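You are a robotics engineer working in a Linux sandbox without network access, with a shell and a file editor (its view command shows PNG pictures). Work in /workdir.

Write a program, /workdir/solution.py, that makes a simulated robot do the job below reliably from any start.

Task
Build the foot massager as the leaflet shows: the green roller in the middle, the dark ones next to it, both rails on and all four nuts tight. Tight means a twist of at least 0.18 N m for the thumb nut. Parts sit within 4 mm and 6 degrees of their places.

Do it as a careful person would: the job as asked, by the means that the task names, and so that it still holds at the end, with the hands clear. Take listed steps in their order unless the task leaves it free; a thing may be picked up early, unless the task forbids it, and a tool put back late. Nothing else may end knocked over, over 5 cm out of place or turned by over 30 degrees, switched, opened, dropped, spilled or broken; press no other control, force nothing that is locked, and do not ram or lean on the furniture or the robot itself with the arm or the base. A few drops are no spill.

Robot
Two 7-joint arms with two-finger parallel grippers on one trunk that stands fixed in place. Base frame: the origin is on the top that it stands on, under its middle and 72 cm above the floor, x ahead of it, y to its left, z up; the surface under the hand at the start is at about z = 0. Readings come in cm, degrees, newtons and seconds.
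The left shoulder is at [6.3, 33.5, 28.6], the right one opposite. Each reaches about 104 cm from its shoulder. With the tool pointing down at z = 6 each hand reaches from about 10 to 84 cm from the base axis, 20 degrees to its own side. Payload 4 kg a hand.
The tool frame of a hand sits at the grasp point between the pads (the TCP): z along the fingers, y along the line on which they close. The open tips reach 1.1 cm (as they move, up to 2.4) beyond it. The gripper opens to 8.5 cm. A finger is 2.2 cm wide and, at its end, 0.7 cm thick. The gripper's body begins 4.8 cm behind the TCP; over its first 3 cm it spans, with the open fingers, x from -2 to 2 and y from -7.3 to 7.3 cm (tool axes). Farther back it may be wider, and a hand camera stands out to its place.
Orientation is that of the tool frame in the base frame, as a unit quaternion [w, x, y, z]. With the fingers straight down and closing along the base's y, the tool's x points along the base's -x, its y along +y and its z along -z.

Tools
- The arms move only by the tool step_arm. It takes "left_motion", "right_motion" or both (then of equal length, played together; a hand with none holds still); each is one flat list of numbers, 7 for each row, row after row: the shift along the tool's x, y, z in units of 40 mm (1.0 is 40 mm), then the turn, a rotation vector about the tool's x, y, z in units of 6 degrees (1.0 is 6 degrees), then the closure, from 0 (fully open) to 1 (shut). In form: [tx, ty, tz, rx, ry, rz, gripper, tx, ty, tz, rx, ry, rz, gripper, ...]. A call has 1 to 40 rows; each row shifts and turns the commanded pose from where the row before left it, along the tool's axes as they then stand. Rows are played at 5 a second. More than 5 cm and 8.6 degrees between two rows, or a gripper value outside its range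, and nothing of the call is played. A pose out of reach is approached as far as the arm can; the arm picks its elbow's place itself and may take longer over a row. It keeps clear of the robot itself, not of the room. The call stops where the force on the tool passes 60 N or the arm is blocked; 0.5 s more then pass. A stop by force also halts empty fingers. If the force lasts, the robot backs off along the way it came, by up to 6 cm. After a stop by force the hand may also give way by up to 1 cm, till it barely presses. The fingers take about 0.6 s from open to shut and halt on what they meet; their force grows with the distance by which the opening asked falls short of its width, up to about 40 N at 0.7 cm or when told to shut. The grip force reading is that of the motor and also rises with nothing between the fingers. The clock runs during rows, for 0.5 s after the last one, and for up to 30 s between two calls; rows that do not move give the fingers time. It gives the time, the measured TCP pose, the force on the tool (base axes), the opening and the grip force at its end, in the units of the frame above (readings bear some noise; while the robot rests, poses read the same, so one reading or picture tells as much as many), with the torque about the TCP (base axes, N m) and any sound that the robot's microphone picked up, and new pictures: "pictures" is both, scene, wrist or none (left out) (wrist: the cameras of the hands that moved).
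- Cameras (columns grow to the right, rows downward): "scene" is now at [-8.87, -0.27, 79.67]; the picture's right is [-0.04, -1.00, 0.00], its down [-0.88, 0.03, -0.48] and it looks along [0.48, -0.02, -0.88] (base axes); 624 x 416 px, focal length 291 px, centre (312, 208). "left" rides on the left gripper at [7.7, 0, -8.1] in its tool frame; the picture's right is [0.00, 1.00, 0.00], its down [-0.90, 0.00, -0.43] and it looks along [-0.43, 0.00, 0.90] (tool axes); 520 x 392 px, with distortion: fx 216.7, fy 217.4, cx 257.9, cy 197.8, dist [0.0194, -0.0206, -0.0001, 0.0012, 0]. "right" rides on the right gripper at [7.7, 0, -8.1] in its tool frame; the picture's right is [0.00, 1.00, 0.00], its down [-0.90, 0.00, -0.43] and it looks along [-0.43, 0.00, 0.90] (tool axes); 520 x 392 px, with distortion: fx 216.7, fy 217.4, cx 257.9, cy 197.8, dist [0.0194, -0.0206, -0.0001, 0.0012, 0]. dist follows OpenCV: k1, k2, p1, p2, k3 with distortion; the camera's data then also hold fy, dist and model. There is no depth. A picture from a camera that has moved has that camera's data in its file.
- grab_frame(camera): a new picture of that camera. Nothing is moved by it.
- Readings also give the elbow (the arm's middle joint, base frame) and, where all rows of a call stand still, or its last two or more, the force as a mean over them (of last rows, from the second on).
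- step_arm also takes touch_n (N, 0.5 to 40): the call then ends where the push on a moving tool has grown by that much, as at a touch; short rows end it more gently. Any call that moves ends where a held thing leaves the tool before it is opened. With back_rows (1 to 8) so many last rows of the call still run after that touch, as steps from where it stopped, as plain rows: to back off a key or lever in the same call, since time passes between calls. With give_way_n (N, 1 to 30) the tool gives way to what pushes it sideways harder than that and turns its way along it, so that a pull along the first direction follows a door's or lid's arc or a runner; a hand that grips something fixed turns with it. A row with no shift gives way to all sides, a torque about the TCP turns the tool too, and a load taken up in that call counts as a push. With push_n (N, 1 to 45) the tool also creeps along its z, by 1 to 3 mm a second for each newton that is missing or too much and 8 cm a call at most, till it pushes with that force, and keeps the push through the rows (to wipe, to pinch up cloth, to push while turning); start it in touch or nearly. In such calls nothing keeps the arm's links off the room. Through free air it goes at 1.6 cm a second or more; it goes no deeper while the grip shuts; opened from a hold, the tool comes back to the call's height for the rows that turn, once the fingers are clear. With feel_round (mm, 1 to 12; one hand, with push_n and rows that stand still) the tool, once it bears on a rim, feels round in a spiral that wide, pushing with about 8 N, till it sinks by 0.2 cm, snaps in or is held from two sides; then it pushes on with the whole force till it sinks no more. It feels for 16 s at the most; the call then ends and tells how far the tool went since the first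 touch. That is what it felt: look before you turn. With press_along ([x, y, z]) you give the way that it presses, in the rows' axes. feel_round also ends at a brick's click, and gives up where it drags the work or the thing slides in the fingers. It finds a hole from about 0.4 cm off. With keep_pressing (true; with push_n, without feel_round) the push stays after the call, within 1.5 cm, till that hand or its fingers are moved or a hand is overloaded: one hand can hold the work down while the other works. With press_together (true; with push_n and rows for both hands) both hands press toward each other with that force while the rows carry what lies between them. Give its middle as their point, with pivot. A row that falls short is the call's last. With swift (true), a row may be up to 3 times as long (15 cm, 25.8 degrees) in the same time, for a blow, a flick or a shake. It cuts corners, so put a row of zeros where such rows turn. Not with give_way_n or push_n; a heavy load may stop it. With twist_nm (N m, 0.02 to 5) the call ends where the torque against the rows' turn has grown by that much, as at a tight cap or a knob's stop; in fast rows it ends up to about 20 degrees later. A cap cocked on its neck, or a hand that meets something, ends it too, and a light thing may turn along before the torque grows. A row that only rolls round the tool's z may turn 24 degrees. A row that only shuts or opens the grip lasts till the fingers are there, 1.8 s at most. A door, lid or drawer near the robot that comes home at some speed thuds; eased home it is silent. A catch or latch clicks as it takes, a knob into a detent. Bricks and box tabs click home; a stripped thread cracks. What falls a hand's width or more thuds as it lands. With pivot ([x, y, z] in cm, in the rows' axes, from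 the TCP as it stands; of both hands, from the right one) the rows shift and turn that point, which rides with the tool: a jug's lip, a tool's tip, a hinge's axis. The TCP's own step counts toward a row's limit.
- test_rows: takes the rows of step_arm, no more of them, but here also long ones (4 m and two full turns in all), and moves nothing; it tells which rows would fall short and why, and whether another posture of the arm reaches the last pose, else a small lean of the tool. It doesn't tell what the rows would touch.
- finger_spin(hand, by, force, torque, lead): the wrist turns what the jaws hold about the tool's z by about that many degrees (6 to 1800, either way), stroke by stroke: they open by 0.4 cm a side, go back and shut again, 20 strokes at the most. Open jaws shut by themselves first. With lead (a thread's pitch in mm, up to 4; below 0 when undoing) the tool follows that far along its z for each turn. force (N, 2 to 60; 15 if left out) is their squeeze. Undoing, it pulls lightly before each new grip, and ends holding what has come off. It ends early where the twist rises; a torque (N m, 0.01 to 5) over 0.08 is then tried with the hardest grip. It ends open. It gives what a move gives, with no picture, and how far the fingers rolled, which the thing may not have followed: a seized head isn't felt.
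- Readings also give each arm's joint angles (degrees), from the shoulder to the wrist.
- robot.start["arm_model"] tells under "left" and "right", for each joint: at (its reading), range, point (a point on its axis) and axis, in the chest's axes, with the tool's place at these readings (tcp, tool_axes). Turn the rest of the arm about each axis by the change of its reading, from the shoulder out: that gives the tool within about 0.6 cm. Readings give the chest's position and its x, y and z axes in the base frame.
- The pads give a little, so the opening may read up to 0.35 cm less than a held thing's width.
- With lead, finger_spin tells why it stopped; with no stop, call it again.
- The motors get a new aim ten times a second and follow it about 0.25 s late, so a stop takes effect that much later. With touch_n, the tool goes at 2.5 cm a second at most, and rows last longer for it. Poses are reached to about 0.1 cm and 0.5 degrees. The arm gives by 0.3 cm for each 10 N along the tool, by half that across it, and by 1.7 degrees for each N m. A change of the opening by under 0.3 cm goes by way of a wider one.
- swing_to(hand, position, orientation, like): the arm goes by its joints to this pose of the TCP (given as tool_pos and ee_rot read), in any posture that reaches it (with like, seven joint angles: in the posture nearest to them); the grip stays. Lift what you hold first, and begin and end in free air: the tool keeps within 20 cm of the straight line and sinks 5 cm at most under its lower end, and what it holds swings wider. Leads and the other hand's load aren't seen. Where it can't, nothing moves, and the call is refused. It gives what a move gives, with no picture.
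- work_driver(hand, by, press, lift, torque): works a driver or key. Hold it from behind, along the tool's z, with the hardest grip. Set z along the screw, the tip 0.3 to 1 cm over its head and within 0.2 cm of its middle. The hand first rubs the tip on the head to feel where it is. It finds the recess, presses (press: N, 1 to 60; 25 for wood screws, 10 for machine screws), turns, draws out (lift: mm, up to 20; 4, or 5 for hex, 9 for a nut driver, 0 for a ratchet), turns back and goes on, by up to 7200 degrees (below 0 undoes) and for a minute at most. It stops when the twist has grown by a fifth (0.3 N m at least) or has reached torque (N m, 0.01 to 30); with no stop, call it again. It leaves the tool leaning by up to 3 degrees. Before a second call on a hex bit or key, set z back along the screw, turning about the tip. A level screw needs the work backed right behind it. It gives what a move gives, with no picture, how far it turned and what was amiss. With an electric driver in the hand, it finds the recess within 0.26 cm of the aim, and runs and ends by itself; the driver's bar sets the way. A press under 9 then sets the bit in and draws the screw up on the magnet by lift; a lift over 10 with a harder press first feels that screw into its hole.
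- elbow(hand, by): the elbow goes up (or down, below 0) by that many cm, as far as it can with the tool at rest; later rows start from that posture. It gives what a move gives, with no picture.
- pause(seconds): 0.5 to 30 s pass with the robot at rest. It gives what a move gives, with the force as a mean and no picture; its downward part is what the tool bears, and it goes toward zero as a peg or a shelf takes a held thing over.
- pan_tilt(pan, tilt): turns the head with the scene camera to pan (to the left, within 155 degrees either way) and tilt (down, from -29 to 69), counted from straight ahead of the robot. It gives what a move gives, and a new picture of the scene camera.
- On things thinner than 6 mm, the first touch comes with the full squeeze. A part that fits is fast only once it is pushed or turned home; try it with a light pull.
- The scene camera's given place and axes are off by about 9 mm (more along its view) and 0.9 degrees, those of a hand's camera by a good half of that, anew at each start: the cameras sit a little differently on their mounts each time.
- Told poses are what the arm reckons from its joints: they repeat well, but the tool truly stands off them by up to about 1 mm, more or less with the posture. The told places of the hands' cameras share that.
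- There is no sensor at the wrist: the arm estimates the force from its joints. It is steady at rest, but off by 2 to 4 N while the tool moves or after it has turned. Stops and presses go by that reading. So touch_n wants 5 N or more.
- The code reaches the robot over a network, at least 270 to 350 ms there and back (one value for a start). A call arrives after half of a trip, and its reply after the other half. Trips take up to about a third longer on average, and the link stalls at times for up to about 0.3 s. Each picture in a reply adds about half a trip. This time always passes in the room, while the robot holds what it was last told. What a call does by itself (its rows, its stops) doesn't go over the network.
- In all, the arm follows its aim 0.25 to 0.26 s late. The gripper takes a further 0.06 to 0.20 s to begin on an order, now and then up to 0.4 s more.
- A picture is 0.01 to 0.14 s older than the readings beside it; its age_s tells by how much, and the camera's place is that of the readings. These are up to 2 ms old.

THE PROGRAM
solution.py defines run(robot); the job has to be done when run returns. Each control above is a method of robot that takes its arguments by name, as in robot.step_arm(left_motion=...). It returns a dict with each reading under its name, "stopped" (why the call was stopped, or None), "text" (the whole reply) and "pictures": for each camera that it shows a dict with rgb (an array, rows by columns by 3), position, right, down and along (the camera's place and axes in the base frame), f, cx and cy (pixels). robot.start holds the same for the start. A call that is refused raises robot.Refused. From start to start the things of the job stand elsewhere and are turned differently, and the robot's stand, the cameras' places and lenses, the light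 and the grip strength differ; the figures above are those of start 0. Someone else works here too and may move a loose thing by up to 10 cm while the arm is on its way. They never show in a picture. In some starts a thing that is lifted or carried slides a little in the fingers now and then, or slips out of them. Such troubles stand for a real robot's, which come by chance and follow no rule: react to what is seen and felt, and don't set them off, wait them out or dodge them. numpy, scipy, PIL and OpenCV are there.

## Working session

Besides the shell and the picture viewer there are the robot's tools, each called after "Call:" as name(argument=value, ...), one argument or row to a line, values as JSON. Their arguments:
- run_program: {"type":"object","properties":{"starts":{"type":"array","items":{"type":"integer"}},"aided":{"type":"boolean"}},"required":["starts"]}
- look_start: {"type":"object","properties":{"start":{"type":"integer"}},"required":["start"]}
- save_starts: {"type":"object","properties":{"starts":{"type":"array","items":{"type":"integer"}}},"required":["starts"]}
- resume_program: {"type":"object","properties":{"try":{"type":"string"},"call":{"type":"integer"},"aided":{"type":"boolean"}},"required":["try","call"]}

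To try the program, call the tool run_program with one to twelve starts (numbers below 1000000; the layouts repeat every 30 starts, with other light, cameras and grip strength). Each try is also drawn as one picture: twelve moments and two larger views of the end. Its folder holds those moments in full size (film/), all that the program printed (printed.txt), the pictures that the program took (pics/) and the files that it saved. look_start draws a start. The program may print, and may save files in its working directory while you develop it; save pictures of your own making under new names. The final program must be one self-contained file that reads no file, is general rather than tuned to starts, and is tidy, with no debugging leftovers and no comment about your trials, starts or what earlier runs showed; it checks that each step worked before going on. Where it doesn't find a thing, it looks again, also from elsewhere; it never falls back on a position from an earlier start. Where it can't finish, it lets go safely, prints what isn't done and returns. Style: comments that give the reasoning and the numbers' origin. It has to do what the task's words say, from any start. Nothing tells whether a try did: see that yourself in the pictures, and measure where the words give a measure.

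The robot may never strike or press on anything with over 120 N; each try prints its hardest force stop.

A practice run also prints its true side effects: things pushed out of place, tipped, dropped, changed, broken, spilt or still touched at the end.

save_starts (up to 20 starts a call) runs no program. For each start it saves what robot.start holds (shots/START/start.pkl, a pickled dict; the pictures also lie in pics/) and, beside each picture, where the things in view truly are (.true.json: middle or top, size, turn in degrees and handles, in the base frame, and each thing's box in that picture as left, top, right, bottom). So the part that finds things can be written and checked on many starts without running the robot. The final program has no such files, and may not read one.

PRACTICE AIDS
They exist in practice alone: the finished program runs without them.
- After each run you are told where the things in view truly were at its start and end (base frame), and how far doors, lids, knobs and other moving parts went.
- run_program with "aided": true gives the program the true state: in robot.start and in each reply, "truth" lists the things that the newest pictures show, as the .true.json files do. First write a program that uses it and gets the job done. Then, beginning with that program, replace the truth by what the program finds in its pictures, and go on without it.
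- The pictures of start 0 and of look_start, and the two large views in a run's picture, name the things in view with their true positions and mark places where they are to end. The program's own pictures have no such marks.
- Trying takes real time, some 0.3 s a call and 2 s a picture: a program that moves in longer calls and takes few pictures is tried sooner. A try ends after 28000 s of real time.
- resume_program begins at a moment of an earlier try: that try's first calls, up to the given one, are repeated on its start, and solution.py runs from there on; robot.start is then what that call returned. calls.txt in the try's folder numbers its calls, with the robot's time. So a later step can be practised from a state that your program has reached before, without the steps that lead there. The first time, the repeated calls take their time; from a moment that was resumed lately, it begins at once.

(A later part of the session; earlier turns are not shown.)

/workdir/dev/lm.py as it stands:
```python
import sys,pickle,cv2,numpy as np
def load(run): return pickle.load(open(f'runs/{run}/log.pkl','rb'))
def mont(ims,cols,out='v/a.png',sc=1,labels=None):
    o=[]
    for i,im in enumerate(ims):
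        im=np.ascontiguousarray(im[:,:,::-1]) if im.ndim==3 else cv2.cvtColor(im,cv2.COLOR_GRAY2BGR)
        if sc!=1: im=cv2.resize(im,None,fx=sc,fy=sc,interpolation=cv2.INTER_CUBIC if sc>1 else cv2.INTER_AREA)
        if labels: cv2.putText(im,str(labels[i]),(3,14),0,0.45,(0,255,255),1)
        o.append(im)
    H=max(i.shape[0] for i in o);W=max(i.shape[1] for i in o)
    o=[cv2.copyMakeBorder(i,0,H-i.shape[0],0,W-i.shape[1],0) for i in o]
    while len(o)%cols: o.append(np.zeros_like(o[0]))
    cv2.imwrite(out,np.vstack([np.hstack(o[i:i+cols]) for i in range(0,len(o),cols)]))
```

```bash
cd /workdir && ls && cat build.sh && cat src/a_core.py src/b_shapes.py src/c_view.py
```

```text
__pycache__
build.sh
dev
layouts.txt
pics
runs
shots
solution.py
src
start0
v
#!/bin/bash
cd /workdir; cat src/*.py > solution.py; [ "$1" = final ] || cat dev/tail.py $1 >> solution.py; python -m py_compile solution.py; wc -l solution.py
import itertools

import cv2
import numpy as np
from scipy import ndimage, signal
from scipy.spatial.transform import Rotation

# ---------------------------------------------------------------- poses
# Lengths are in cm and angles in degrees. A pose is a 4 x 4 matrix.

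inv = np.linalg.inv
norm = np.linalg.norm
UP = np.array([0., 0., 1.])


def pose(x=0., y=0., z=0., rx=0., ry=0., rz=0.):
    """A shift and a turn, the turn as a rotation vector."""
    T = np.eye(4)
    T[:3, :3] = cv2.Rodrigues(np.radians([rx, ry, rz]))[0]
    T[:3, 3] = x, y, z
    return T


def six(T):
    """The six numbers that pose() takes."""
    return np.r_[T[:3, 3], Rotation.from_matrix(T[:3, :3]).as_rotvec(degrees=True)]


def apply(T, points):
    return np.asarray(points, float) @ T[:3, :3].T + T[:3, 3]


def wrap(angle):
    return (angle + 180) % 360 - 180


def heading(v):
    return np.degrees(np.arctan2(v[1], v[0]))


def unit(v):
    return v / (norm(v, axis=-1, keepdims=True) + 1e-12)


def corners(box):
    """The corners of a box, which is given as (x0, x1, y0, y1, z0, z1)."""
    return np.array(list(itertools.product(box[:2], box[2:4], box[4:])), float)


# ---------------------------------------------------------------- the hand

OPEN = 8.5
CAMERA = pose(7.7, 0, -8.15, -20.0, -20.0, 88.33)     # the hand camera in the tool frame


def tip(width):
    """How far the finger tips reach beyond the TCP: they swing on links 5.75 long."""
    return np.sqrt(5.75 ** 2 - (3.7 - (OPEN - width) / 2) ** 2) - 3.3


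def finger_boxes(width):
    """Pad, its thicker back and the links of the finger on the tool's +y side."""
    h, t = width / 2, tip(width)
    return [(-1.1, 1.1, h, h + .75, t - 3.9, t),
            (-.8, .8, h, h + 1.35, t - 4.3, t - .7),
            (-2, 2, h, h + 3.3, t - 7, t - 4.2)]


# ---------------------------------------------------------------- the things
# All sizes were measured on the kit. Each thing has its own axes: x along its length, z up.
# outline(eye) gives points on the edges that a camera at `eye` sees, and their directions.

PITCH = 5.6                # between the frame's slots
WALL_TOP = 4.8
STUD_X, STUD_Y, STUD_TOP = 8.4, 7.4, 6.9
AXLE_Z = 4.0               # a seated roller's axis
RAIL_Z = 5.25              # a seated rail's middle
NUT_Z = 6.6                # a tight nut's middle


def line(a, b, step=.5):
    a, b = np.array(a, float), np.array(b, float)
    n = max(1, round(norm(b - a) / step))
    return a + np.outer((np.arange(n) + .5) / n, b - a), np.tile(unit(b - a), (n, 1))


def circle(centre, radius, count):
    a = np.arange(count) * 2 * np.pi / count
    c, s = np.cos(a), np.sin(a)
    return centre + radius * np.c_[c, s, 0 * a], np.c_[-s, c, 0 * a]


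def rectangle(x0, x1, y0, y1, z, step=.5, trim=.2):
    """The four sides, without the corners, which are rounded."""
    return ([line([x0 + trim, y, z], [x1 - trim, y, z], step) for y in (y0, y1)]
            + [line([x, y0 + trim, z], [x, y1 - trim, z], step / 2) for x in (x0, x1)])


def joined(pieces):
    return np.vstack([p for p, _ in pieces]), np.vstack([d for _, d in pieces])


def stud_outline(x, y, eye, z0):
    across = unit(np.cross(UP, eye - [x, y, 0])) * .3
    return [line([x, y, z0 + .1] + s * across, [x, y, STUD_TOP - .25] + s * across, .2) for s in (-1, 1)]


class Frame:
    """The frame, with the rails that are on it (by the side, +1 or -1, of their wall)."""

    def __init__(self, rails=(), nuts=()):
        self.rails, self.nuts = rails, nuts

    def outline(self, eye):
        # The slots' chamfered mouths, 1.14 wide, cut each wall's top into six pieces.
        cuts = [-13.4] + [k * PITCH + s * .57 for k in range(-2, 3) for s in (-1, 1)] + [13.4]
        pieces = []
        for side in (-1, 1):
            if side in self.rails:
                P, D = Rail().outline(eye - [0, side * STUD_Y, RAIL_Z], holes=False)
                pieces.append((P + [0, side * STUD_Y, RAIL_Z], D))
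            else:
                for x0, x1 in zip(cuts[::2], cuts[1::2]):
                    pieces += rectangle(x0, x1, side * STUD_Y - .9, side * STUD_Y + .9, WALL_TOP, .7)
            for end in (-1, 1):
                if (end, side) not in self.nuts:
                    foot = WALL_TOP + .9 * (side in self.rails)
                    pieces += stud_outline(end * STUD_X, side * STUD_Y, eye, foot)
        return joined(pieces)


class Rail:
    """27 x 2 x 0.9, with a hole 0.72 wide for each stud."""

    def outline(self, eye, holes=True):
        pieces = rectangle(-13.5, 13.5, -1, 1, .45, .5, .3)
        for s in (-1, 1):
            if s * eye[1] - 1 > .2 * eye[2]:            # enough of this side shows to see its lower edge
                pieces.append(line([-13.2, s, -.45], [13.2, s, -.45]))
            if holes:
                pieces.append(circle([s * STUD_X, 0, .45], .36, 16))
        return joined(pieces)


class Turned:
    """A body of revolution. Its profile is a list of (place along the axis, radius)."""

    def __init__(self, profile, axes, rings=()):
        self.profile, self.axes, self.rings = np.array(profile, float), np.array(axes, float), rings

    def outline(self, eye):
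        eye = self.axes @ eye                           # from here on the axis is z
        z, r = self.profile.T
        rise, flare = np.diff(z), np.diff(r)
        pieces = []
        for k in range(len(z) - 1):
            # The two lines along which the view grazes this cone.
            graze = (r[k] + flare[k] / max(rise[k], 1e-6) * (eye[2] - z[k])) / norm(eye[:2])
            if rise[k] > 0 and abs(graze) < 1:
                for a in np.radians(heading(eye)) + np.array([-1, 1]) * np.arccos(graze):
                    pieces.append(line(*([r[i] * np.cos(a), r[i] * np.sin(a), z[i]] for i in (k, k + 1)), .25))
            # A ridge is part of the outline where one of its two faces is turned away.
            if k and flare[k - 1] * rise[k] > flare[k] * rise[k - 1]:
                P, D = circle([0, 0, z[k]], r[k], int(8 + 16 * r[k]))
                outward, upward = P[:, :2] @ eye[:2] / r[k] - r[k], eye[2] - z[k]
                below, above = (rise[i] * outward > flare[i] * upward for i in (k - 1, k))
                pieces.append((P[below != above], D[below != above]))
        pieces += [circle([0, 0, height], radius, 16) for height, radius in self.rings]
        P, D = joined(pieces)
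        ray = P[:, None] + np.arange(.1, 4, .1)[:, None] * unit(eye - P)[:, None]
        inside = ((norm(ray[..., :2], axis=2) < np.interp(ray[..., 2], z, r) - .02)
                  & (ray[..., 2] > z[0]) & (ray[..., 2] < z[-1]))
        seen = ~inside.any(1)
        return P[seen] @ self.axes, D[seen] @ self.axes


def roller(count, piece):
    """A roller whose 12.8 long body repeats one piece, on a steel axle 0.6 thick and 16.2 long."""
    body = [(-6.4 + (k + u) * 12.8 / count, r) for k in range(count) for u, r in piece] + [(6.4, piece[0][1])]
    axle = [(6.4, .3), (8.1, .3), (8.1, 0)]
    return Turned([(-x, r) for x, r in axle[::-1]] + body + axle, np.eye(3)[[1, 2, 0]])


SHAPES = {
    'jade': roller(5, [(0, 1.15), (.15, 1.55), (.37, 1.76), (.63, 1.76), (.85, 1.55)]),
    'ribbed': roller(16, [(0, 1.72), (.5, 1.45)]),
    'toothed': roller(8, [(0, 1.15), (.3, 1.8), (.7, 1.8)]),
    'rail': Rail(),
    # The nut's grip is fluted and 2.6 across, but its outline shows at the flutes' depth.
    'nut': Turned([(-.9, 0), (-.9, .75), (-.25, .75), (-.1, 1.14), (.75, 1.14), (.9, 1.07), (.9, 0)], np.eye(3),
                  rings=[(.9, 1.07), (.9, .35), (-.9, .35)]),
}


# ---------------------------------------------------------------- pictures

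class View:
    """One picture of a hand camera. `mount` is that camera's error on its mount."""

    def __init__(self, picture, width, mount):
        self.rgb = picture['rgb'].astype(np.float32)
        self.told = np.eye(4)
        axes = np.array([picture['right'], picture['down'], picture['along']]).T
        self.told[:3, :3] = Rotation.from_matrix(axes).as_matrix()
        self.told[:3, 3] = picture['position']
        self.tool = self.told @ inv(CAMERA)
        self.mount = mount
        self.focal = np.array([picture['f'], picture['fy']])
        self.centre = np.array([picture['cx'], picture['cy']])
        self.dist = picture['dist']
        # Brightness and two colour differences; brass on wood shows mainly in the latter.
        r, g, b = cv2.split(self.rgb)
        self.tones = np.dstack([(r + g + b) / 3, r - g, g - b])
        self.level = cv2.GaussianBlur(self.tones[..., 0], (0, 0), 4) + 20
        self.clear = np.zeros(self.level.shape, np.uint8)
        self.clear[4:-55, 4:-4] = 1                     # the gripper's body fills the last rows
        for side in (-1, 1):
            pad, back, link = (corners(box) for box in finger_boxes(width))
            root = corners((-2, 2, 0, 5, -7.5, -7.5))
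            for points in (np.vstack([pad, back]), np.vstack([link, root])):
                self.hide(apply(self.tool, points * [1, side, 1]), 3 if mount.any() else 12)

    @property
    def camera(self):
        return self.told @ pose(*self.mount)

    def project(self, points):
        C = apply(inv(self.camera), points)
        x, y = (C[..., k] / np.maximum(C[..., 2], .3) for k in (0, 1))
        r2 = np.minimum(x * x + y * y, 3)               # the lens model holds inside the picture only
        k1, k2, p1, p2, k3 = self.dist
        gain = 1 + r2 * (k1 + r2 * (k2 + r2 * k3))
        return np.stack([x * gain + 2 * p1 * x * y + p2 * (r2 + 2 * x * x),
                         y * gain + p1 * (r2 + 2 * y * y) + 2 * p2 * x * y], -1) * self.focal + self.centre

    def hide(self, points, margin=3):
        """Disregards what lies behind the hull of these points."""
        hull = cv2.convexHull(self.project(points).astype(np.int32))
        cv2.fillConvexPoly(self.clear, hull, 0)
        cv2.polylines(self.clear, [hull], True, 0, 2 * margin)

    def sees(self, pixels):
        return sample(self.clear, pixels, cv2.INTER_NEAREST) > 0

    def trace(self, shape, T):
        """The shape's outline points that are in sight, their pixels and the edges' normals there."""
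        P, D = shape.outline(apply(inv(T), self.camera[:3, 3]))
        pixels = self.project(apply(T, P))
        normals = unit(self.project(apply(T, P + .02 * D)) - pixels)[:, ::-1] * [1, -1]
        seen = self.sees(pixels)
        return P[seen], pixels[seen], normals[seen]

    def edges(self, shape, T, reach):
        """Looks across the outline, `reach` pixels each way, for the edge that is really there."""
        P, pixels, normals = self.trace(shape, T)
        steps = np.arange(-reach - 1.5, reach + 1.6, .25)
        across = pixels[:, None] + steps[:, None] * normals[:, None]
        along = (normals[:, ::-1] * [1, -1])[:, None]
        profile = sum(sample(self.tones, across + k * along, cv2.INTER_CUBIC) for k in (-1, 0, 1)) / 3
        slope = norm(ndimage.gaussian_filter1d(profile, 2, axis=1, order=1), axis=2) * 4
        slope /= sample(self.level, pixels)[:, None]
        inner = slope[:, 6:-6]
        peaks = (inner >= slope[:, 5:-7]) & (inner >= slope[:, 7:-5])
        merit = peaks * inner * np.exp(-.7 * (steps[6:-6] / reach) ** 2)
        rows, best = np.arange(len(P)), merit.argmax(1) + 6
        a, b, c = (slope[rows, best + k] for k in (-1, 0, 1))
        offset = steps[best] + np.clip(.125 * (a - c) / np.minimum(a - 2 * b + c, -1e-9), -.2, .2)
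        # A change of 1 % a pixel is grain or wood figure, one of 5 % is surely an edge.
        weight = np.clip((b - .01) / .04, 0, 1) * peaks.any(1)
        return P, pixels + offset[:, None] * normals, normals, weight

    def flow(self):
        return edge_field(self.tones, self.level, 1.2)


def sample(image, pixels, how=cv2.INTER_LINEAR):
    """The image at these pixels, and zero outside it."""
    shape = pixels.shape[:-1] + image.shape[2:]
    if pixels.size == 0:
        return np.zeros(shape, image.dtype)
    grid = pixels.astype(np.float32).reshape(len(pixels), -1, 2)
    return cv2.remap(image, grid, None, how).reshape(shape)


def edge_field(tones, level, blur):
    """Each pixel's edge as a complex number of twice its angle, so that dark-to-light and
    light-to-dark count alike and clutter cancels; its size levels off at 1."""
    tones = cv2.GaussianBlur(tones, (0, 0), .7)
    slope = (cv2.Sobel(tones, -1, 1, 0) + 1j * cv2.Sobel(tones, -1, 0, 1)) / (8 * level[..., None])
    field = (slope ** 2).sum(2) / ((abs(slope) ** 2).sum(2) + .04 ** 2)
    return ndimage.gaussian_filter(field, blur).astype(np.complex64)


def misfit(view, T, edges):
    P, found, normals, _ = edges
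    return ((view.project(apply(T, P)) - found) * normals).sum(1)


def descend(x, sigma, residuals, weights, scale):
    """Gauss-Newton steps on residuals in pixels, robust beyond `scale`, with x held to zero by sigma."""
    for _ in range(3):
        r = residuals(x)
        J = np.array([(residuals(x + 1e-3 * e) - r) / 1e-3 for e in np.eye(len(x))])
        # Neighbouring edge points share their errors, so each counts as one of a pixel's noise.
        Jw = J * weights / (1 + (r / scale) ** 2)
        x = x - np.linalg.solve(Jw @ J.T + np.diag(sigma ** -2.), Jw @ r + x / sigma ** 2)
    return x


def support(shape, T, views):
    """The share of the outline in sight that lies on real edges."""
    hits = []
    for view in views:
        edges = view.edges(shape, T, 2)
        hits.append(edges[3] * np.exp(-(misfit(view, T, edges) / 1.2) ** 2))
    hits = np.concatenate(hits)
    return hits.sum() / (len(hits) + 5)


def fit(shape, prior, sigma, views, tries=4):
    """The pose near `prior` whose outline fits the pictures best, and its support.
    sigma tells how far off the prior may be, along and about the shape's own axes."""
    sigma = np.maximum(sigma, 1e-3)
    # Rate many poses roughly first: ribs and slots repeat, so there are false fits close by.
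    guesses = np.random.default_rng(0).normal(size=(6000, 6)) * sigma
    guesses[0] = 0
    rating = -.003 * ((guesses / sigma) ** 2).sum(1)
    for view in views:
        P, pixels, normals = view.trace(shape, prior)
        if len(P) > 5:
            few = slice(None, None, 1 + len(P) // 200)
            J = np.array([view.project(apply(prior @ pose(*(.01 * e)), P[few])) - pixels[few] for e in np.eye(6)])
            field = (view.flow() * view.clear).astype(np.complex64)
            seen = sample(np.dstack([field.real, field.imag]), pixels[few] + np.tensordot(guesses, J / .01, 1))
            wanted = (normals[few] @ [1, 1j]) ** 2
            rating += (seen[..., 0] * wanted.real + seen[..., 1] * wanted.imag).mean(1) / len(views)
    results = []
    for _ in range(tries):
        x = guesses[rating.argmax()]
        rating[norm((guesses - x) / sigma, axis=1) < .8] = -9
        for reach in (4, 3, 2, 1.5):
            edges = [view.edges(shape, prior @ pose(*x), reach) for view in views]
            x = descend(x, sigma,
                        lambda x: np.concatenate([misfit(v, prior @ pose(*x), e) for v, e in zip(views, edges)]),
                        np.concatenate([e[3] for e in edges]), reach / 3)
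        share = support(shape, prior @ pose(*x), views)
        results.append((share - .003 * ((x / sigma) ** 2).sum(), share, prior @ pose(*x)))
    _, share, T = max(results, key=lambda result: result[0])
    return T, share


def calibrate(views, frame):
    """Finds the camera's error on its mount from pictures of the frame from several sides.
    The views share one `mount`, which is set. Returns the frame's pose and its support."""
    shape, mount = Frame(), views[0].mount
    places = [fit(shape, frame, [.6, .6, .5, 1, 1, 1.5], [view], 6)[0] for view in views]
    sigma = np.array([2, 2, .05, .1, .1, 3] + [.5] * 3 + [.8] * 3)
    x = np.r_[np.zeros(6), mount]

    def residuals(x):
        mount[:] = x[6:]
        return np.concatenate([misfit(v, frame @ pose(*x[:6]), e) for v, e in zip(views, edges)])

    for reach, scale in ((1.5, 5), (3, 1), (2, .6), (1.5, .5)):
        edges = [view.edges(shape, place, reach) for view, place in zip(views, places)]
        x = descend(x, sigma, residuals, np.concatenate([e[3] for e in edges]), scale)
        mount[:] = x[6:]
        places = [frame @ pose(*x[:6])] * len(views)
    return places[0], support(shape, places[0], views)
```

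```bash
cd /workdir && cat src/d_search.py src/e_room.py src/f_arm.py dev/tail.py dev/lib.py
```

```text
# ---------------------------------------------------------------- searching the table

CELL = .25                 # the size of a pixel of the top view


def table_colour(view):
    """The logarithm of the table's colour in this picture, against which all colours are judged."""
    log = np.log(view.rgb[view.clear > 0] + 6)
    red, yellow = log[:, 0] - log[:, 1], log[:, 1] - log[:, 2]
    wood = (red > .08) & (red < .45) & (yellow > .2) & (yellow < .7) & (log[:, 0] > 4.4)
    return np.median(log[wood] if wood.any() else log, 0)


def ramp(x, low, high):
    return np.clip((x - low) / (high - low), 0, 1)


def likeness(kind, log, blur):
    """How much each pixel looks like that kind, 0 to 1, from the logarithm of its colour over
    the table's. `blur` is the number of pixels in half a centimetre."""
    light, red, yellow = log.mean(-1), log[..., 0] - log[..., 1], log[..., 1] - log[..., 2]
    # White gloss on the table lowers `yellow` twice as much as `red`, so this leaves gloss out.
    redder = red - .5 * yellow
    busy = cv2.GaussianBlur(abs(light - cv2.GaussianBlur(light, (0, 0), .8 * blur)), (0, 0), blur)
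    return {
        'frame': lambda: 0 * light,
        'tray': lambda: ramp(red, -.15, -.3) * ramp(light, 0, -.2),
        'leaflet': lambda: ramp(yellow, -.15, -.3) * ramp(light, -.7, -.4),
        'jade': lambda: ramp(red, -.1, -.25) * ramp(busy, .05, .12) * ramp(light, -.9, -.5),
        'ribbed': lambda: ramp(redder, .15, .35) * ramp(light, -.5, -.9),
        'toothed': lambda: ramp(abs(red - .03), .2, .1) * ramp(abs(yellow), .3, .15) * ramp(busy, .03, .08),
        'rail': lambda: ramp(redder, .05, .18),
        'nut': lambda: np.maximum(ramp(yellow - red, .12, .35) * ramp(red, -.32, -.2), ramp(light, .5, .8)),
    }[kind]().astype(np.float32)


# For each kind: the height at which it shows, the half-sizes of its coloured patch, the turns to try.
LOOKS = {
    'frame': (WALL_TOP, 13.4, 8.3, range(0, 180, 3)),
    'tray': (.5, 14.5, 13, range(-20, 21, 4)),
    'leaflet': (0, 1, 21, range(-20, 21, 4)),
    'jade': (2.5, 6.4, 1.6, range(0, 180, 6)),
    'ribbed': (2.5, 6.4, 1.7, range(0, 180, 6)),
    'toothed': (2.5, 6.4, 1.7, range(0, 180, 6)),
    'rail': (1.8, 13.5, 1, range(0, 180, 3)),
    'nut': (2, 1.25, 1.25, [0]),
}


def top_view(views, z):
    """The pictures laid on the plane at height z, each spot taken from the camera nearest to it."""
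    grid = np.stack(np.meshgrid(np.arange(-4, 62, CELL), np.arange(-76, 76, CELL), z, indexing='ij'), -1)[:, :, 0]
    log, nearest = np.zeros(grid.shape, np.float32), np.full(grid.shape[:2], 60.)
    for view in views:
        pixels, distance = view.project(grid), norm(grid - view.camera[:3, 3], axis=2)
        better = view.sees(pixels) & (distance < nearest)
        colours = np.log(sample(cv2.GaussianBlur(view.rgb, (0, 0), .6), pixels) + 6) - table_colour(view)
        log[better], nearest[better] = colours[better], distance[better]
    return grid, log, cv2.erode((nearest < 60).astype(np.uint8), np.ones((5, 5)))


def candidates(kind, views, count, z=None, shape=None):
    """The most likely places of that kind, best first, by its colour and its outline from above."""
    height, long, wide, turns = LOOKS[kind]
    grid, log, seen = top_view(views, height if z is None else z)
    colour = likeness(kind, log, .5 / CELL) * seen
    tones = np.dstack([log.mean(2), log[..., 0] - log[..., 1], log[..., 1] - log[..., 2]])
    field = edge_field(tones, np.ones(seen.shape), 1) * seen
    half = int(np.hypot(long, wide) / CELL) + 8
    offsets = np.stack(np.mgrid[-half:half + 1, -half:half + 1], -1) * CELL
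    shape = shape or SHAPES.get(kind)
    scores = []
    for turn in turns:
        T = pose(rz=turn)
        x, y = np.moveaxis(abs(offsets @ T[:2, :2]), -1, 0)
        outside = np.hypot(x, y) - long if kind == 'nut' else np.maximum(x - long, y - wide)
        inner, ring = outside < 0, (outside > .3) & (outside < 1.5)
        if kind == 'leaflet':                           # more of it lies behind its lowest strip
            ring &= offsets @ T[:2, 0] < long
        score = signal.correlate(colour, inner / inner.sum() - .7 * ring / ring.sum(), 'same', 'fft')
        if shape:
            P, D = shape.outline(np.array([.01, .01, 999]))
            cells, D = np.round(apply(T, P)[:, :2] / CELL).astype(int) + half, apply(T, D)
            template = np.zeros(inner.shape, np.complex64)
            np.add.at(template, tuple(cells.T), (D[:, 0] - 1j * D[:, 1]) ** 2 / len(P))
            score += signal.correlate(field, template, 'same', 'fft').real
        scores.append(score)
    best, which = np.max(scores, 0), np.argmax(scores, 0)
    found = []
    for _ in range(count):
        cell = np.unravel_index(best.argmax(), best.shape)
        T = pose(*grid[cell], rz=turns[which[cell]])
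        found.append((best[cell], T))
        x, y = np.moveaxis(abs(apply(inv(T), grid)[..., :2]), -1, 0)
        best[(x < 1.7 * long) & (y < 1.7 * wide)] = -9
    return found


def colour_share(kind, T, views):
    """How much of the part's upper side, at this pose, has the colour of its kind."""
    _, long, wide, _ = LOOKS[kind]
    x, y = np.meshgrid(np.arange(-long - 1, long + 1, CELL / 2), np.arange(-wide - 1, wide + 1, CELL / 2))
    inner = (abs(np.hypot(x, y) - .75) < .25) if kind == 'nut' else (abs(x) < long - .3) & (abs(y) < .6 * wide)
    points = apply(T, np.dstack([x, y, 0 * x + {'nut': .9, 'rail': .45}.get(kind, 0)]))
    shares = []
    for view in views:
        pixels = view.project(points)
        log = np.log(sample(cv2.GaussianBlur(view.rgb, (0, 0), .6), pixels) + 6) - table_colour(view)
        shares.append(likeness(kind, log, 1 / CELL)[inner & view.sees(pixels)])
    shares = np.concatenate(shares)
    return shares.sum() / (len(shares) + .1 * inner.sum())


def best_fit(kind, T, views, guesses):
    """The best of several fits. Each guess is (turn from T, sigma, handicap for being unusual)."""
    fits = [(fit(SHAPES[kind], T @ turn, sigma, views, 2), handicap) for turn, sigma, handicap in guesses]
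    return max(fits, key=lambda f: f[0][1] - f[1])[0]


def levelled(T):
    """The same place and heading, without any tilt."""
    return pose(*T[:3, 3], rz=heading(T[:, 0]))


def slant(T):
    """The angle between a pose's z axis and the vertical."""
    return np.degrees(np.arccos(np.clip(T[2, 2], -1, 1)))


def fit_loose(kind, T, views):
    """Fits a part that lies about at T, in any of the ways it can lie. None if it isn't there."""
    if kind == 'nut':
        T, loose = pose(*T[:2, 3], 1.2), [.4, .4, .3, 12, 12, 0]
        found, share = best_fit(kind, T, views, [(pose(), [.4, .4, .3, 0, 0, 0], 0), (pose(), loose, .04),
                                                 (pose(rx=180), [.4, .4, .3, 0, 0, 0], .02)])
        if share < .68:                                 # it may lie on its rim and its boss
            found, share = max([(found, share), best_fit(kind, T, views, [
                (pose(rz=a) @ pose(rx=b), loose, 0) for a in range(0, 360, 45) for b in (52, 90)])],
                key=lambda f: f[1])
    elif kind == 'rail':                                # it may lean on a rim or a support
        found, share = best_fit(kind, levelled(T), views, [(pose(rx=a), [.8, .4, .5, 8, 3, 1.5], abs(a) / 2000)
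                                                           for a in (0, -25, 25, -45, 45)])
    else:
        found, share = fit(SHAPES[kind], levelled(T), [.5, .4, .5, 0, 5, 3], views)
    # True fits reach 0.6 or more in both; a wrong place stays under 0.45 in colour.
    there = share > .52 and colour_share(kind, found, views[-1:] if len(views) > 2 else views) > .5
    return found if there else None


# ---------------------------------------------------------------- clearance

def block(T, box, is_round=False):
    """An obstacle: a box in the axes of T, or the cylinder along x that fits into it."""
    low, high = np.array(box[::2], float), np.array(box[1::2], float)
    return inv(T @ pose(*(low + high) / 2)), abs(high - low) / 2, is_round


def clearance(points, blocks):
    """The least distance of the points from the blocks; below zero where they overlap."""
    least = 9.
    middle = points.mean(0)
    spread = norm(points - middle, axis=1).max()
    for into, half, is_round in blocks:
        if norm(np.maximum(abs(apply(into, middle)) - half, 0)) < spread + least:
            local = abs(apply(into, points))
            over = np.c_[local[:, 0] - half[0], norm(local[:, 1:], axis=1) - half[1]] if is_round else local - half
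            least = min(least, (norm(np.maximum(over, 0), axis=1) + np.minimum(over.max(1), 0)).min())
    return least


def lattice(box, step):
    axes = [np.linspace(a, b, 2 + int(abs(b - a) / step)) for a, b in zip(box[::2], box[1::2])]
    return np.stack(np.meshgrid(*axes), -1).reshape(-1, 3)


def hand_points(opening, shut_to=None):
    """Points that fill the hand, and the room its fingers sweep while they shut."""
    fingers = [lattice(box, step) for width in {opening, shut_to or opening}
               for box, step in zip(finger_boxes(width), (.6, 1, 1.5))]
    fingers = np.vstack(fingers)
    knuckles, body, camera = (-2, 2, -7, 7, -9, -5.5), (-4, 4, -4.5, 4.5, -30, -7), (4, 10.3, -3, 3, -12, -7)
    return np.vstack([fingers, fingers * [1, -1, 1]] + [lattice(box, 3) for box in (knuckles, body, camera)])


def part_points(kind):
    if kind == 'rail':
        return lattice((-13.5, 13.5, -1, 1, -.45, .45), 2)
    if kind == 'nut':
        return np.vstack([circle([0, 0, z], r, 12)[0] for z, r in ((-.9, .8), (-.3, 1.3), (.9, 1.3))])
    rings = [circle([0, 0, x], 1.75, 12)[0] for x in np.linspace(-6.4, 6.4, 7)]
    return np.vstack(rings + [circle([0, 0, x], .3, 4)[0] for x in (-8.1, 8.1)])[:, [2, 0, 1]]


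def part_blocks(kind, T):
    if kind == 'rail':
        return [block(T, (-13.5, 13.5, -1, 1, -.45, .45))]
    if kind == 'nut':
        return [block(T @ pose(ry=90), (-.9, .9, -1.3, 1.3, -1.3, 1.3), True)]
    return [block(T, (-x, x, -r, r, -r, r), True) for x, r in ((6.4, 1.7), (8.1, .3))]


def frame_blocks(T):
    boxes = [(-13.5, 13.5, -8.3, 8.3, 0, 1.5)]
    for s in (-1, 1):
        boxes.append((-13.5, 13.5, s * 6.5, s * 8.3, 0, WALL_TOP))
        boxes += [(x - .3, x + .3, s * STUD_Y - .3, s * STUD_Y + .3, 0, STUD_TOP) for x in (-STUD_X, STUD_X)]
    return [block(T, box) for box in boxes]


def tray_blocks(T, side):
    """The rim, the roller racks, the rail supports and the nut pegs of the tray on that side."""
    rack_end = 4.8 if side > 0 else -1.4                # three notches on the left, two on the right
    boxes = [(x - .9, x + .9, -11.4 * side, rack_end * side, 0, 3.2) for x in (-3.4, 11.4)]
    boxes += [(-10.2, -9.8, y * side - .2, y * side + .2, 0, 1.6) for y in (-8.5, -.5)]
    for s in (-1, 1):
        boxes += [(s * 14.1, s * 14.5, -13, 13, 0, 1.15), (-14.5, 14.5, s * 12.6, s * 13, 0, 1.15),
                  (s * 10.6, s * 11.4, 8 * side, 12 * side, 0, 1.7)]
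    return [block(T, box) for box in boxes]


def leaflet_blocks(T):
    """The leaflet, which leans back by 27 degrees from its foot, and the cabinet behind it."""
    return [block(T @ pose(ry=27), (0, 1, -21, 21, 0, 30)), block(T, (8.5, 40, -27, 27, 0, 60))]


# The head's pole and the two arm stands: the robot keeps clear of them, but not what it carries.
STANDS = [block(pose(x, y, ry=-90), (0, 30, -r, r, -r, r), True)
          for x, y, r in ((0, 0, 5), (6.3, 33.5, 5.5), (6.3, -33.5, 5.5))]


# ---------------------------------------------------------------- the arms

DOWN = pose(rx=180)        # fingers down, camera toward +x
WRIST = 30.95              # from the TCP back to the wrist's centre
NEAREST, FARTHEST = 25.3, 72.5     # the elbow's stops keep the wrist 24.3 to 73.5 from the shoulder
ROLL_LIMIT = 150           # the last joint turns 175 degrees each way


def hand_at(x, y, z, facing=0.):
    """The tool pointing down, with its camera on the side of `facing`."""
    return pose(x, y, z, rz=facing) @ DOWN


def raised(T, by):
    return pose(z=by) @ T


def facing_and_lean(T):
    """Splits the tool's orientation into a turn about the vertical and a lean (a rotation vector)."""
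    axis = np.cross(-UP, T[:3, 2])
    lean = unit(axis) * np.degrees(np.arctan2(norm(axis), -T[2, 2]))
    return heading((pose(0, 0, 0, *-lean) @ T)[:, 0]), lean


class Arm:
    def __init__(self, name, reply):
        self.name, self.side = name, 1 if name == 'left' else -1
        self.shoulder = np.array([6.3, 33.5 * self.side, 28.6])
        self.mount = np.zeros(6)
        self.read(reply)
        self.T = self.measured         # where the rows so far have put the tool
        self.width = OPEN              # the opening asked for
        self.load = self.grip = None   # the kind of part it holds, and the tool's pose in that part's axes

    def read(self, reply):
        self.measured = pose(*reply[self.name + '_tool_pos'])
        self.measured[:3, :3] = Rotation.from_quat(np.roll(reply[self.name + '_ee_rot'], -1)).as_matrix()
        self.opening = reply[self.name + '_gripper_width']
        self.joints = reply[self.name + '_joint angles']

    def wrist(self, T):
        return T[:3, 3] - WRIST * T[:3, 2] - self.shoulder

    def roll(self, T):
        """About how far the last joint is turned in this pose."""
        return wrap(facing_and_lean(T)[0] - heading(self.wrist(T)))

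    def reaches(self, T):
        return NEAREST + .3 < norm(self.wrist(T)) < FARTHEST and abs(self.roll(T)) < ROLL_LIMIT

    def points(self):
        """The hand and what it holds, in the tool's axes."""
        hand = hand_points(self.opening)
        return np.vstack([hand, apply(inv(self.grip), part_points(self.load))]) if self.load else hand

    def path(self, start, goal, step):
        """Poses one row apart on the straight way to the goal. The tool turns the way round that
        the wrist allows, and rises where the wrist would come too near the shoulder."""
        (facing, lean), (_, goal_lean) = facing_and_lean(start), facing_and_lean(goal)
        roll = self.roll(start)
        if start is self.T:                             # near a half turn only the joint tells which way
            joint = -self.side * self.joints[6]
            roll = joint + wrap(roll - joint)
        turn = self.roll(goal) - roll + wrap(heading(self.wrist(goal)) - heading(self.wrist(start)))
        shift = goal[:3, 3] - start[:3, 3]
        rows = max(norm(shift) / step, np.hypot(turn, norm(goal_lean - lean)) / 8, .1)
        poses, last = [start], start
        for u in np.linspace(0, 1, int(rows * 12) + 2)[1:]:
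            T = pose(*start[:3, 3] + u * shift, *lean + u * (goal_lean - lean)) @ hand_at(0, 0, 0, facing + u * turn)
            x, y, z = self.wrist(T)
            if x * x + y * y < NEAREST ** 2:
                T[2, 3] += max(0, np.sqrt(NEAREST ** 2 - x * x - y * y) - z)
            stride = six(inv(poses[-1]) @ T)
            if last is not poses[-1] and (norm(stride[:3]) > step or norm(stride[3:]) > 8.3):
                poses.append(last)
            last = T
        return poses[1:] + [last]

    def rows(self, goals, step=4.5):
        """Rows through the goals, with a still row at each so that no corner is cut."""
        rows = []
        for goal in goals:
            for T in self.path(self.T, goal, step):
                rows.append([*six(inv(self.T) @ T) / [4, 4, 4, 6, 6, 6], self.still()[6]])
                self.T = T
            self.T = self.T.copy()
            rows.append(self.still())
        return rows

    def still(self):
        return [0.] * 6 + [1 - self.width / OPEN]



# ======================= development logging (not part of the final program)
import pickle, time, traceback, builtins, functools, os
np.set_printoptions(precision=2, suppress=True, linewidth=200)
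LOG = open('log.txt', 'w'); ST = {'t': 0, 'n': 0, 'truth': None, 'depth': 0}; VIEWS = []; T0 = time.time()
def log(*a): builtins.print('%4d %6.1f' % (ST['n'], ST['t']), ' ' * ST['depth'], *a, file=LOG, flush=True)
def print(*a): log('PRINT', *a); builtins.print('%.0f' % ST['t'], *a)
def fmt(a):
    if isinstance(a, np.ndarray) and a.shape == (4, 4):
        if a[2, 2] < -.3: f, l = facing_and_lean(a); return '<%.2f %.2f %.2f f%.1f l%.0f>' % (*a[:3, 3], f, norm(l))
        return '<%.2f %.2f %.2f h%.1f s%.1f>' % (*a[:3, 3], heading(a[:, 0]), slant(a))
    if isinstance(a, Arm): return a.name
    if isinstance(a, View): return 'v%d' % a.id
    if isinstance(a, (list, tuple)): return '[' + ' '.join(map(fmt, a)) + ']'
    if isinstance(a, (float, np.floating)): return '%.2f' % a
    if isinstance(a, Job): return ''
    if isinstance(a, (Frame, Rail, Turned)): return next((k for k, v in SHAPES.items() if v is a), 'frame')
    return str(a)
def near(name, p):
    c = [t for t in ST['truth'] or [] if name in t['name'] and 'tray' not in t['name']]
    if not c: return ''
    t = min(c, key=lambda t: norm(t['centre'] - p)); return 'TRUE %s y%s t%s' % (t['centre'], t['yaw'], t['tilt'])
def trace(owner, name, enter=False, extra=None):
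    f = owner[name] if isinstance(owner, dict) else getattr(owner, name)
    @functools.wraps(f)
    def g(*a, **k):
        if enter: log('>', name, fmt(a), 'real %.0f cpu %.0f' % (time.time() - T0, time.process_time()))
        ST['depth'] += 1
        try: r = f(*a, **k)
        finally: ST['depth'] -= 1
        if extra or not enter: log(name, '' if enter else fmt([x for x in a if not isinstance(x, np.ndarray)]), '->', fmt(r), extra(r, *a) if extra else '')
        return r
    if isinstance(owner, dict): owner[name] = g
    else: setattr(owner, name, g)
_vi = View.__init__
def _init(self, picture, width, mount):
    _vi(self, picture, width, mount); self.id = len(VIEWS)
    p = dict(picture); p['rgb'] = cv2.imencode('.png', picture['rgb'])[1]
    VIEWS.append(1); os.makedirs('views', exist_ok=True)
    pickle.dump({'pic': p, 'w': width, 'mount': mount.copy(), 'truth': ST['truth'], 'n': ST['n']}, open('views/%d.pkl' % self.id, 'wb'))
View.__init__ = _init
G = globals()
trace(G, 'calibrate', extra=lambda r, v, f: str(v[0].mount))
trace(G, 'fit_loose', extra=lambda r, k, T, v: near(k, T[:3, 3]))
trace(G, 'best_fit')
for n in 'mount_roller mount_rail mount_nut shove_rollers survey put_down clear_up straighten tighten get_bearings'.split():
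    if hasattr(Job, n): trace(Job, n, True)
trace(Job, 'plan'); trace(Job, 'search_frame', extra=lambda r, j, *a: fmt(j.frame)); trace(Job, 'rail_is_seated', extra=lambda r, j, a, s: near('rail', j.rail_pose(s)[:3, 3]))
trace(Job, 'fit_frame', extra=lambda r, *a: near('frame', r[0][:3, 3]))
trace(Job, 'see_load', extra=lambda r, j, a, v: 'in tool %s ' % six(inv(DOWN @ a.grip)) + near(a.load, (v.tool @ inv(a.grip))[:3, 3]))
trace(Job, 'feel', extra=lambda r, j, a, g, *x: fmt(g) + ' at ' + fmt(a.measured))
trace(Job, 'height_over'); trace(Job, 'set_fingers', extra=lambda r, j, a, w: a.opening)
trace(Job, 'search_parts', extra=lambda r, j, *a: ' '.join(k + fmt(v) for k, v in j.loose.items() if v) + ' trays ' + fmt(list(j.trays.values())) + ' leaflet ' + fmt(j.leaflet))
class Proxy:
    def __init__(self, robot): self._r = robot; self.start = robot.start; self.Refused = robot.Refused
    def __getattr__(self, name):
        def call(**k):
            try: r = getattr(self._r, name)(**k)
            except self._r.Refused as e: log('REFUSED', name, e); raise
            ST['n'] += 1; ST['t'] = r.get('clock', ST['t']); ST['truth'] = r.get('truth') or ST['truth']
            odd = {a: b for a, b in r.items() if not a.startswith(('left_', 'right_', 'chest', 'head')) and a not in ('text', 'clock', 'pictures', 'truth', 'stopped')}
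            if name != 'step_arm' or odd or (r['stopped'] and 'touch_n' not in k):
                h = k.get('hand') or ('left' if 'left_motion' in k else 'right')
                log('CALL', name, {a: b for a, b in k.items() if 'motion' not in a}, r['stopped'], odd, r.get(h + '_tool_pos'), r.get(h + '_joint angles'), r.get(h + '_gripper_width'))
            return r
        return call
_run = run
def run(robot):
    cv2.setNumThreads(1)
    try: _run(Proxy(robot))
    except Exception: log(traceback.format_exc()); builtins.print(traceback.format_exc()[-600:])
    log('END real %.0f cpu %.0f' % (time.time() - T0, time.process_time()))
import sys,glob,pickle,time
for f in sorted(glob.glob('/workdir/src/*.py')): exec(compile(open(f).read(),f,'exec'))
sys.path.insert(0,'/workdir/dev')
from lm import load,mont
np.set_printoptions(precision=2,suppress=True,linewidth=200)
S=(1,2,3,4,6,11,15,19,23,24,25,28)
def overlay(v,items,sc=2,mask=True):
    im=v.rgb.copy()
    if mask: im[v.clear==0]=im[v.clear==0]*.7+[0,0,50]
    im=cv2.resize(im.astype(np.uint8),None,fx=sc,fy=sc,interpolation=cv2.INTER_CUBIC)
    for shape,T,*c in items:
        for u in v.trace(shape,T)[1]:
            u=(u+.5)*sc-.5; cv2.circle(im,(int(round(u[0])),int(round(u[1]))),1,c[0] if c else (0,255,255),-1)
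    return im
def crop(v,im,c,half,sc=2):
    u=np.round(v.project(np.array(c,float))*sc).astype(int); im=cv2.copyMakeBorder(im,1000,1000,1000,1000,0); u=np.clip(u,-500,1500)+1000
    return im[u[1]-half[1]:u[1]+half[1],u[0]-half[0]:u[0]+half[0]]
def truth(L,name):
    out={}
    for d in L:
        for t in d['truth'] or []:
            if name in t['name'] and 'tray' not in t['name'].replace(name,''): out[tuple(t['centre'])]=t
    return list(out.values())
```

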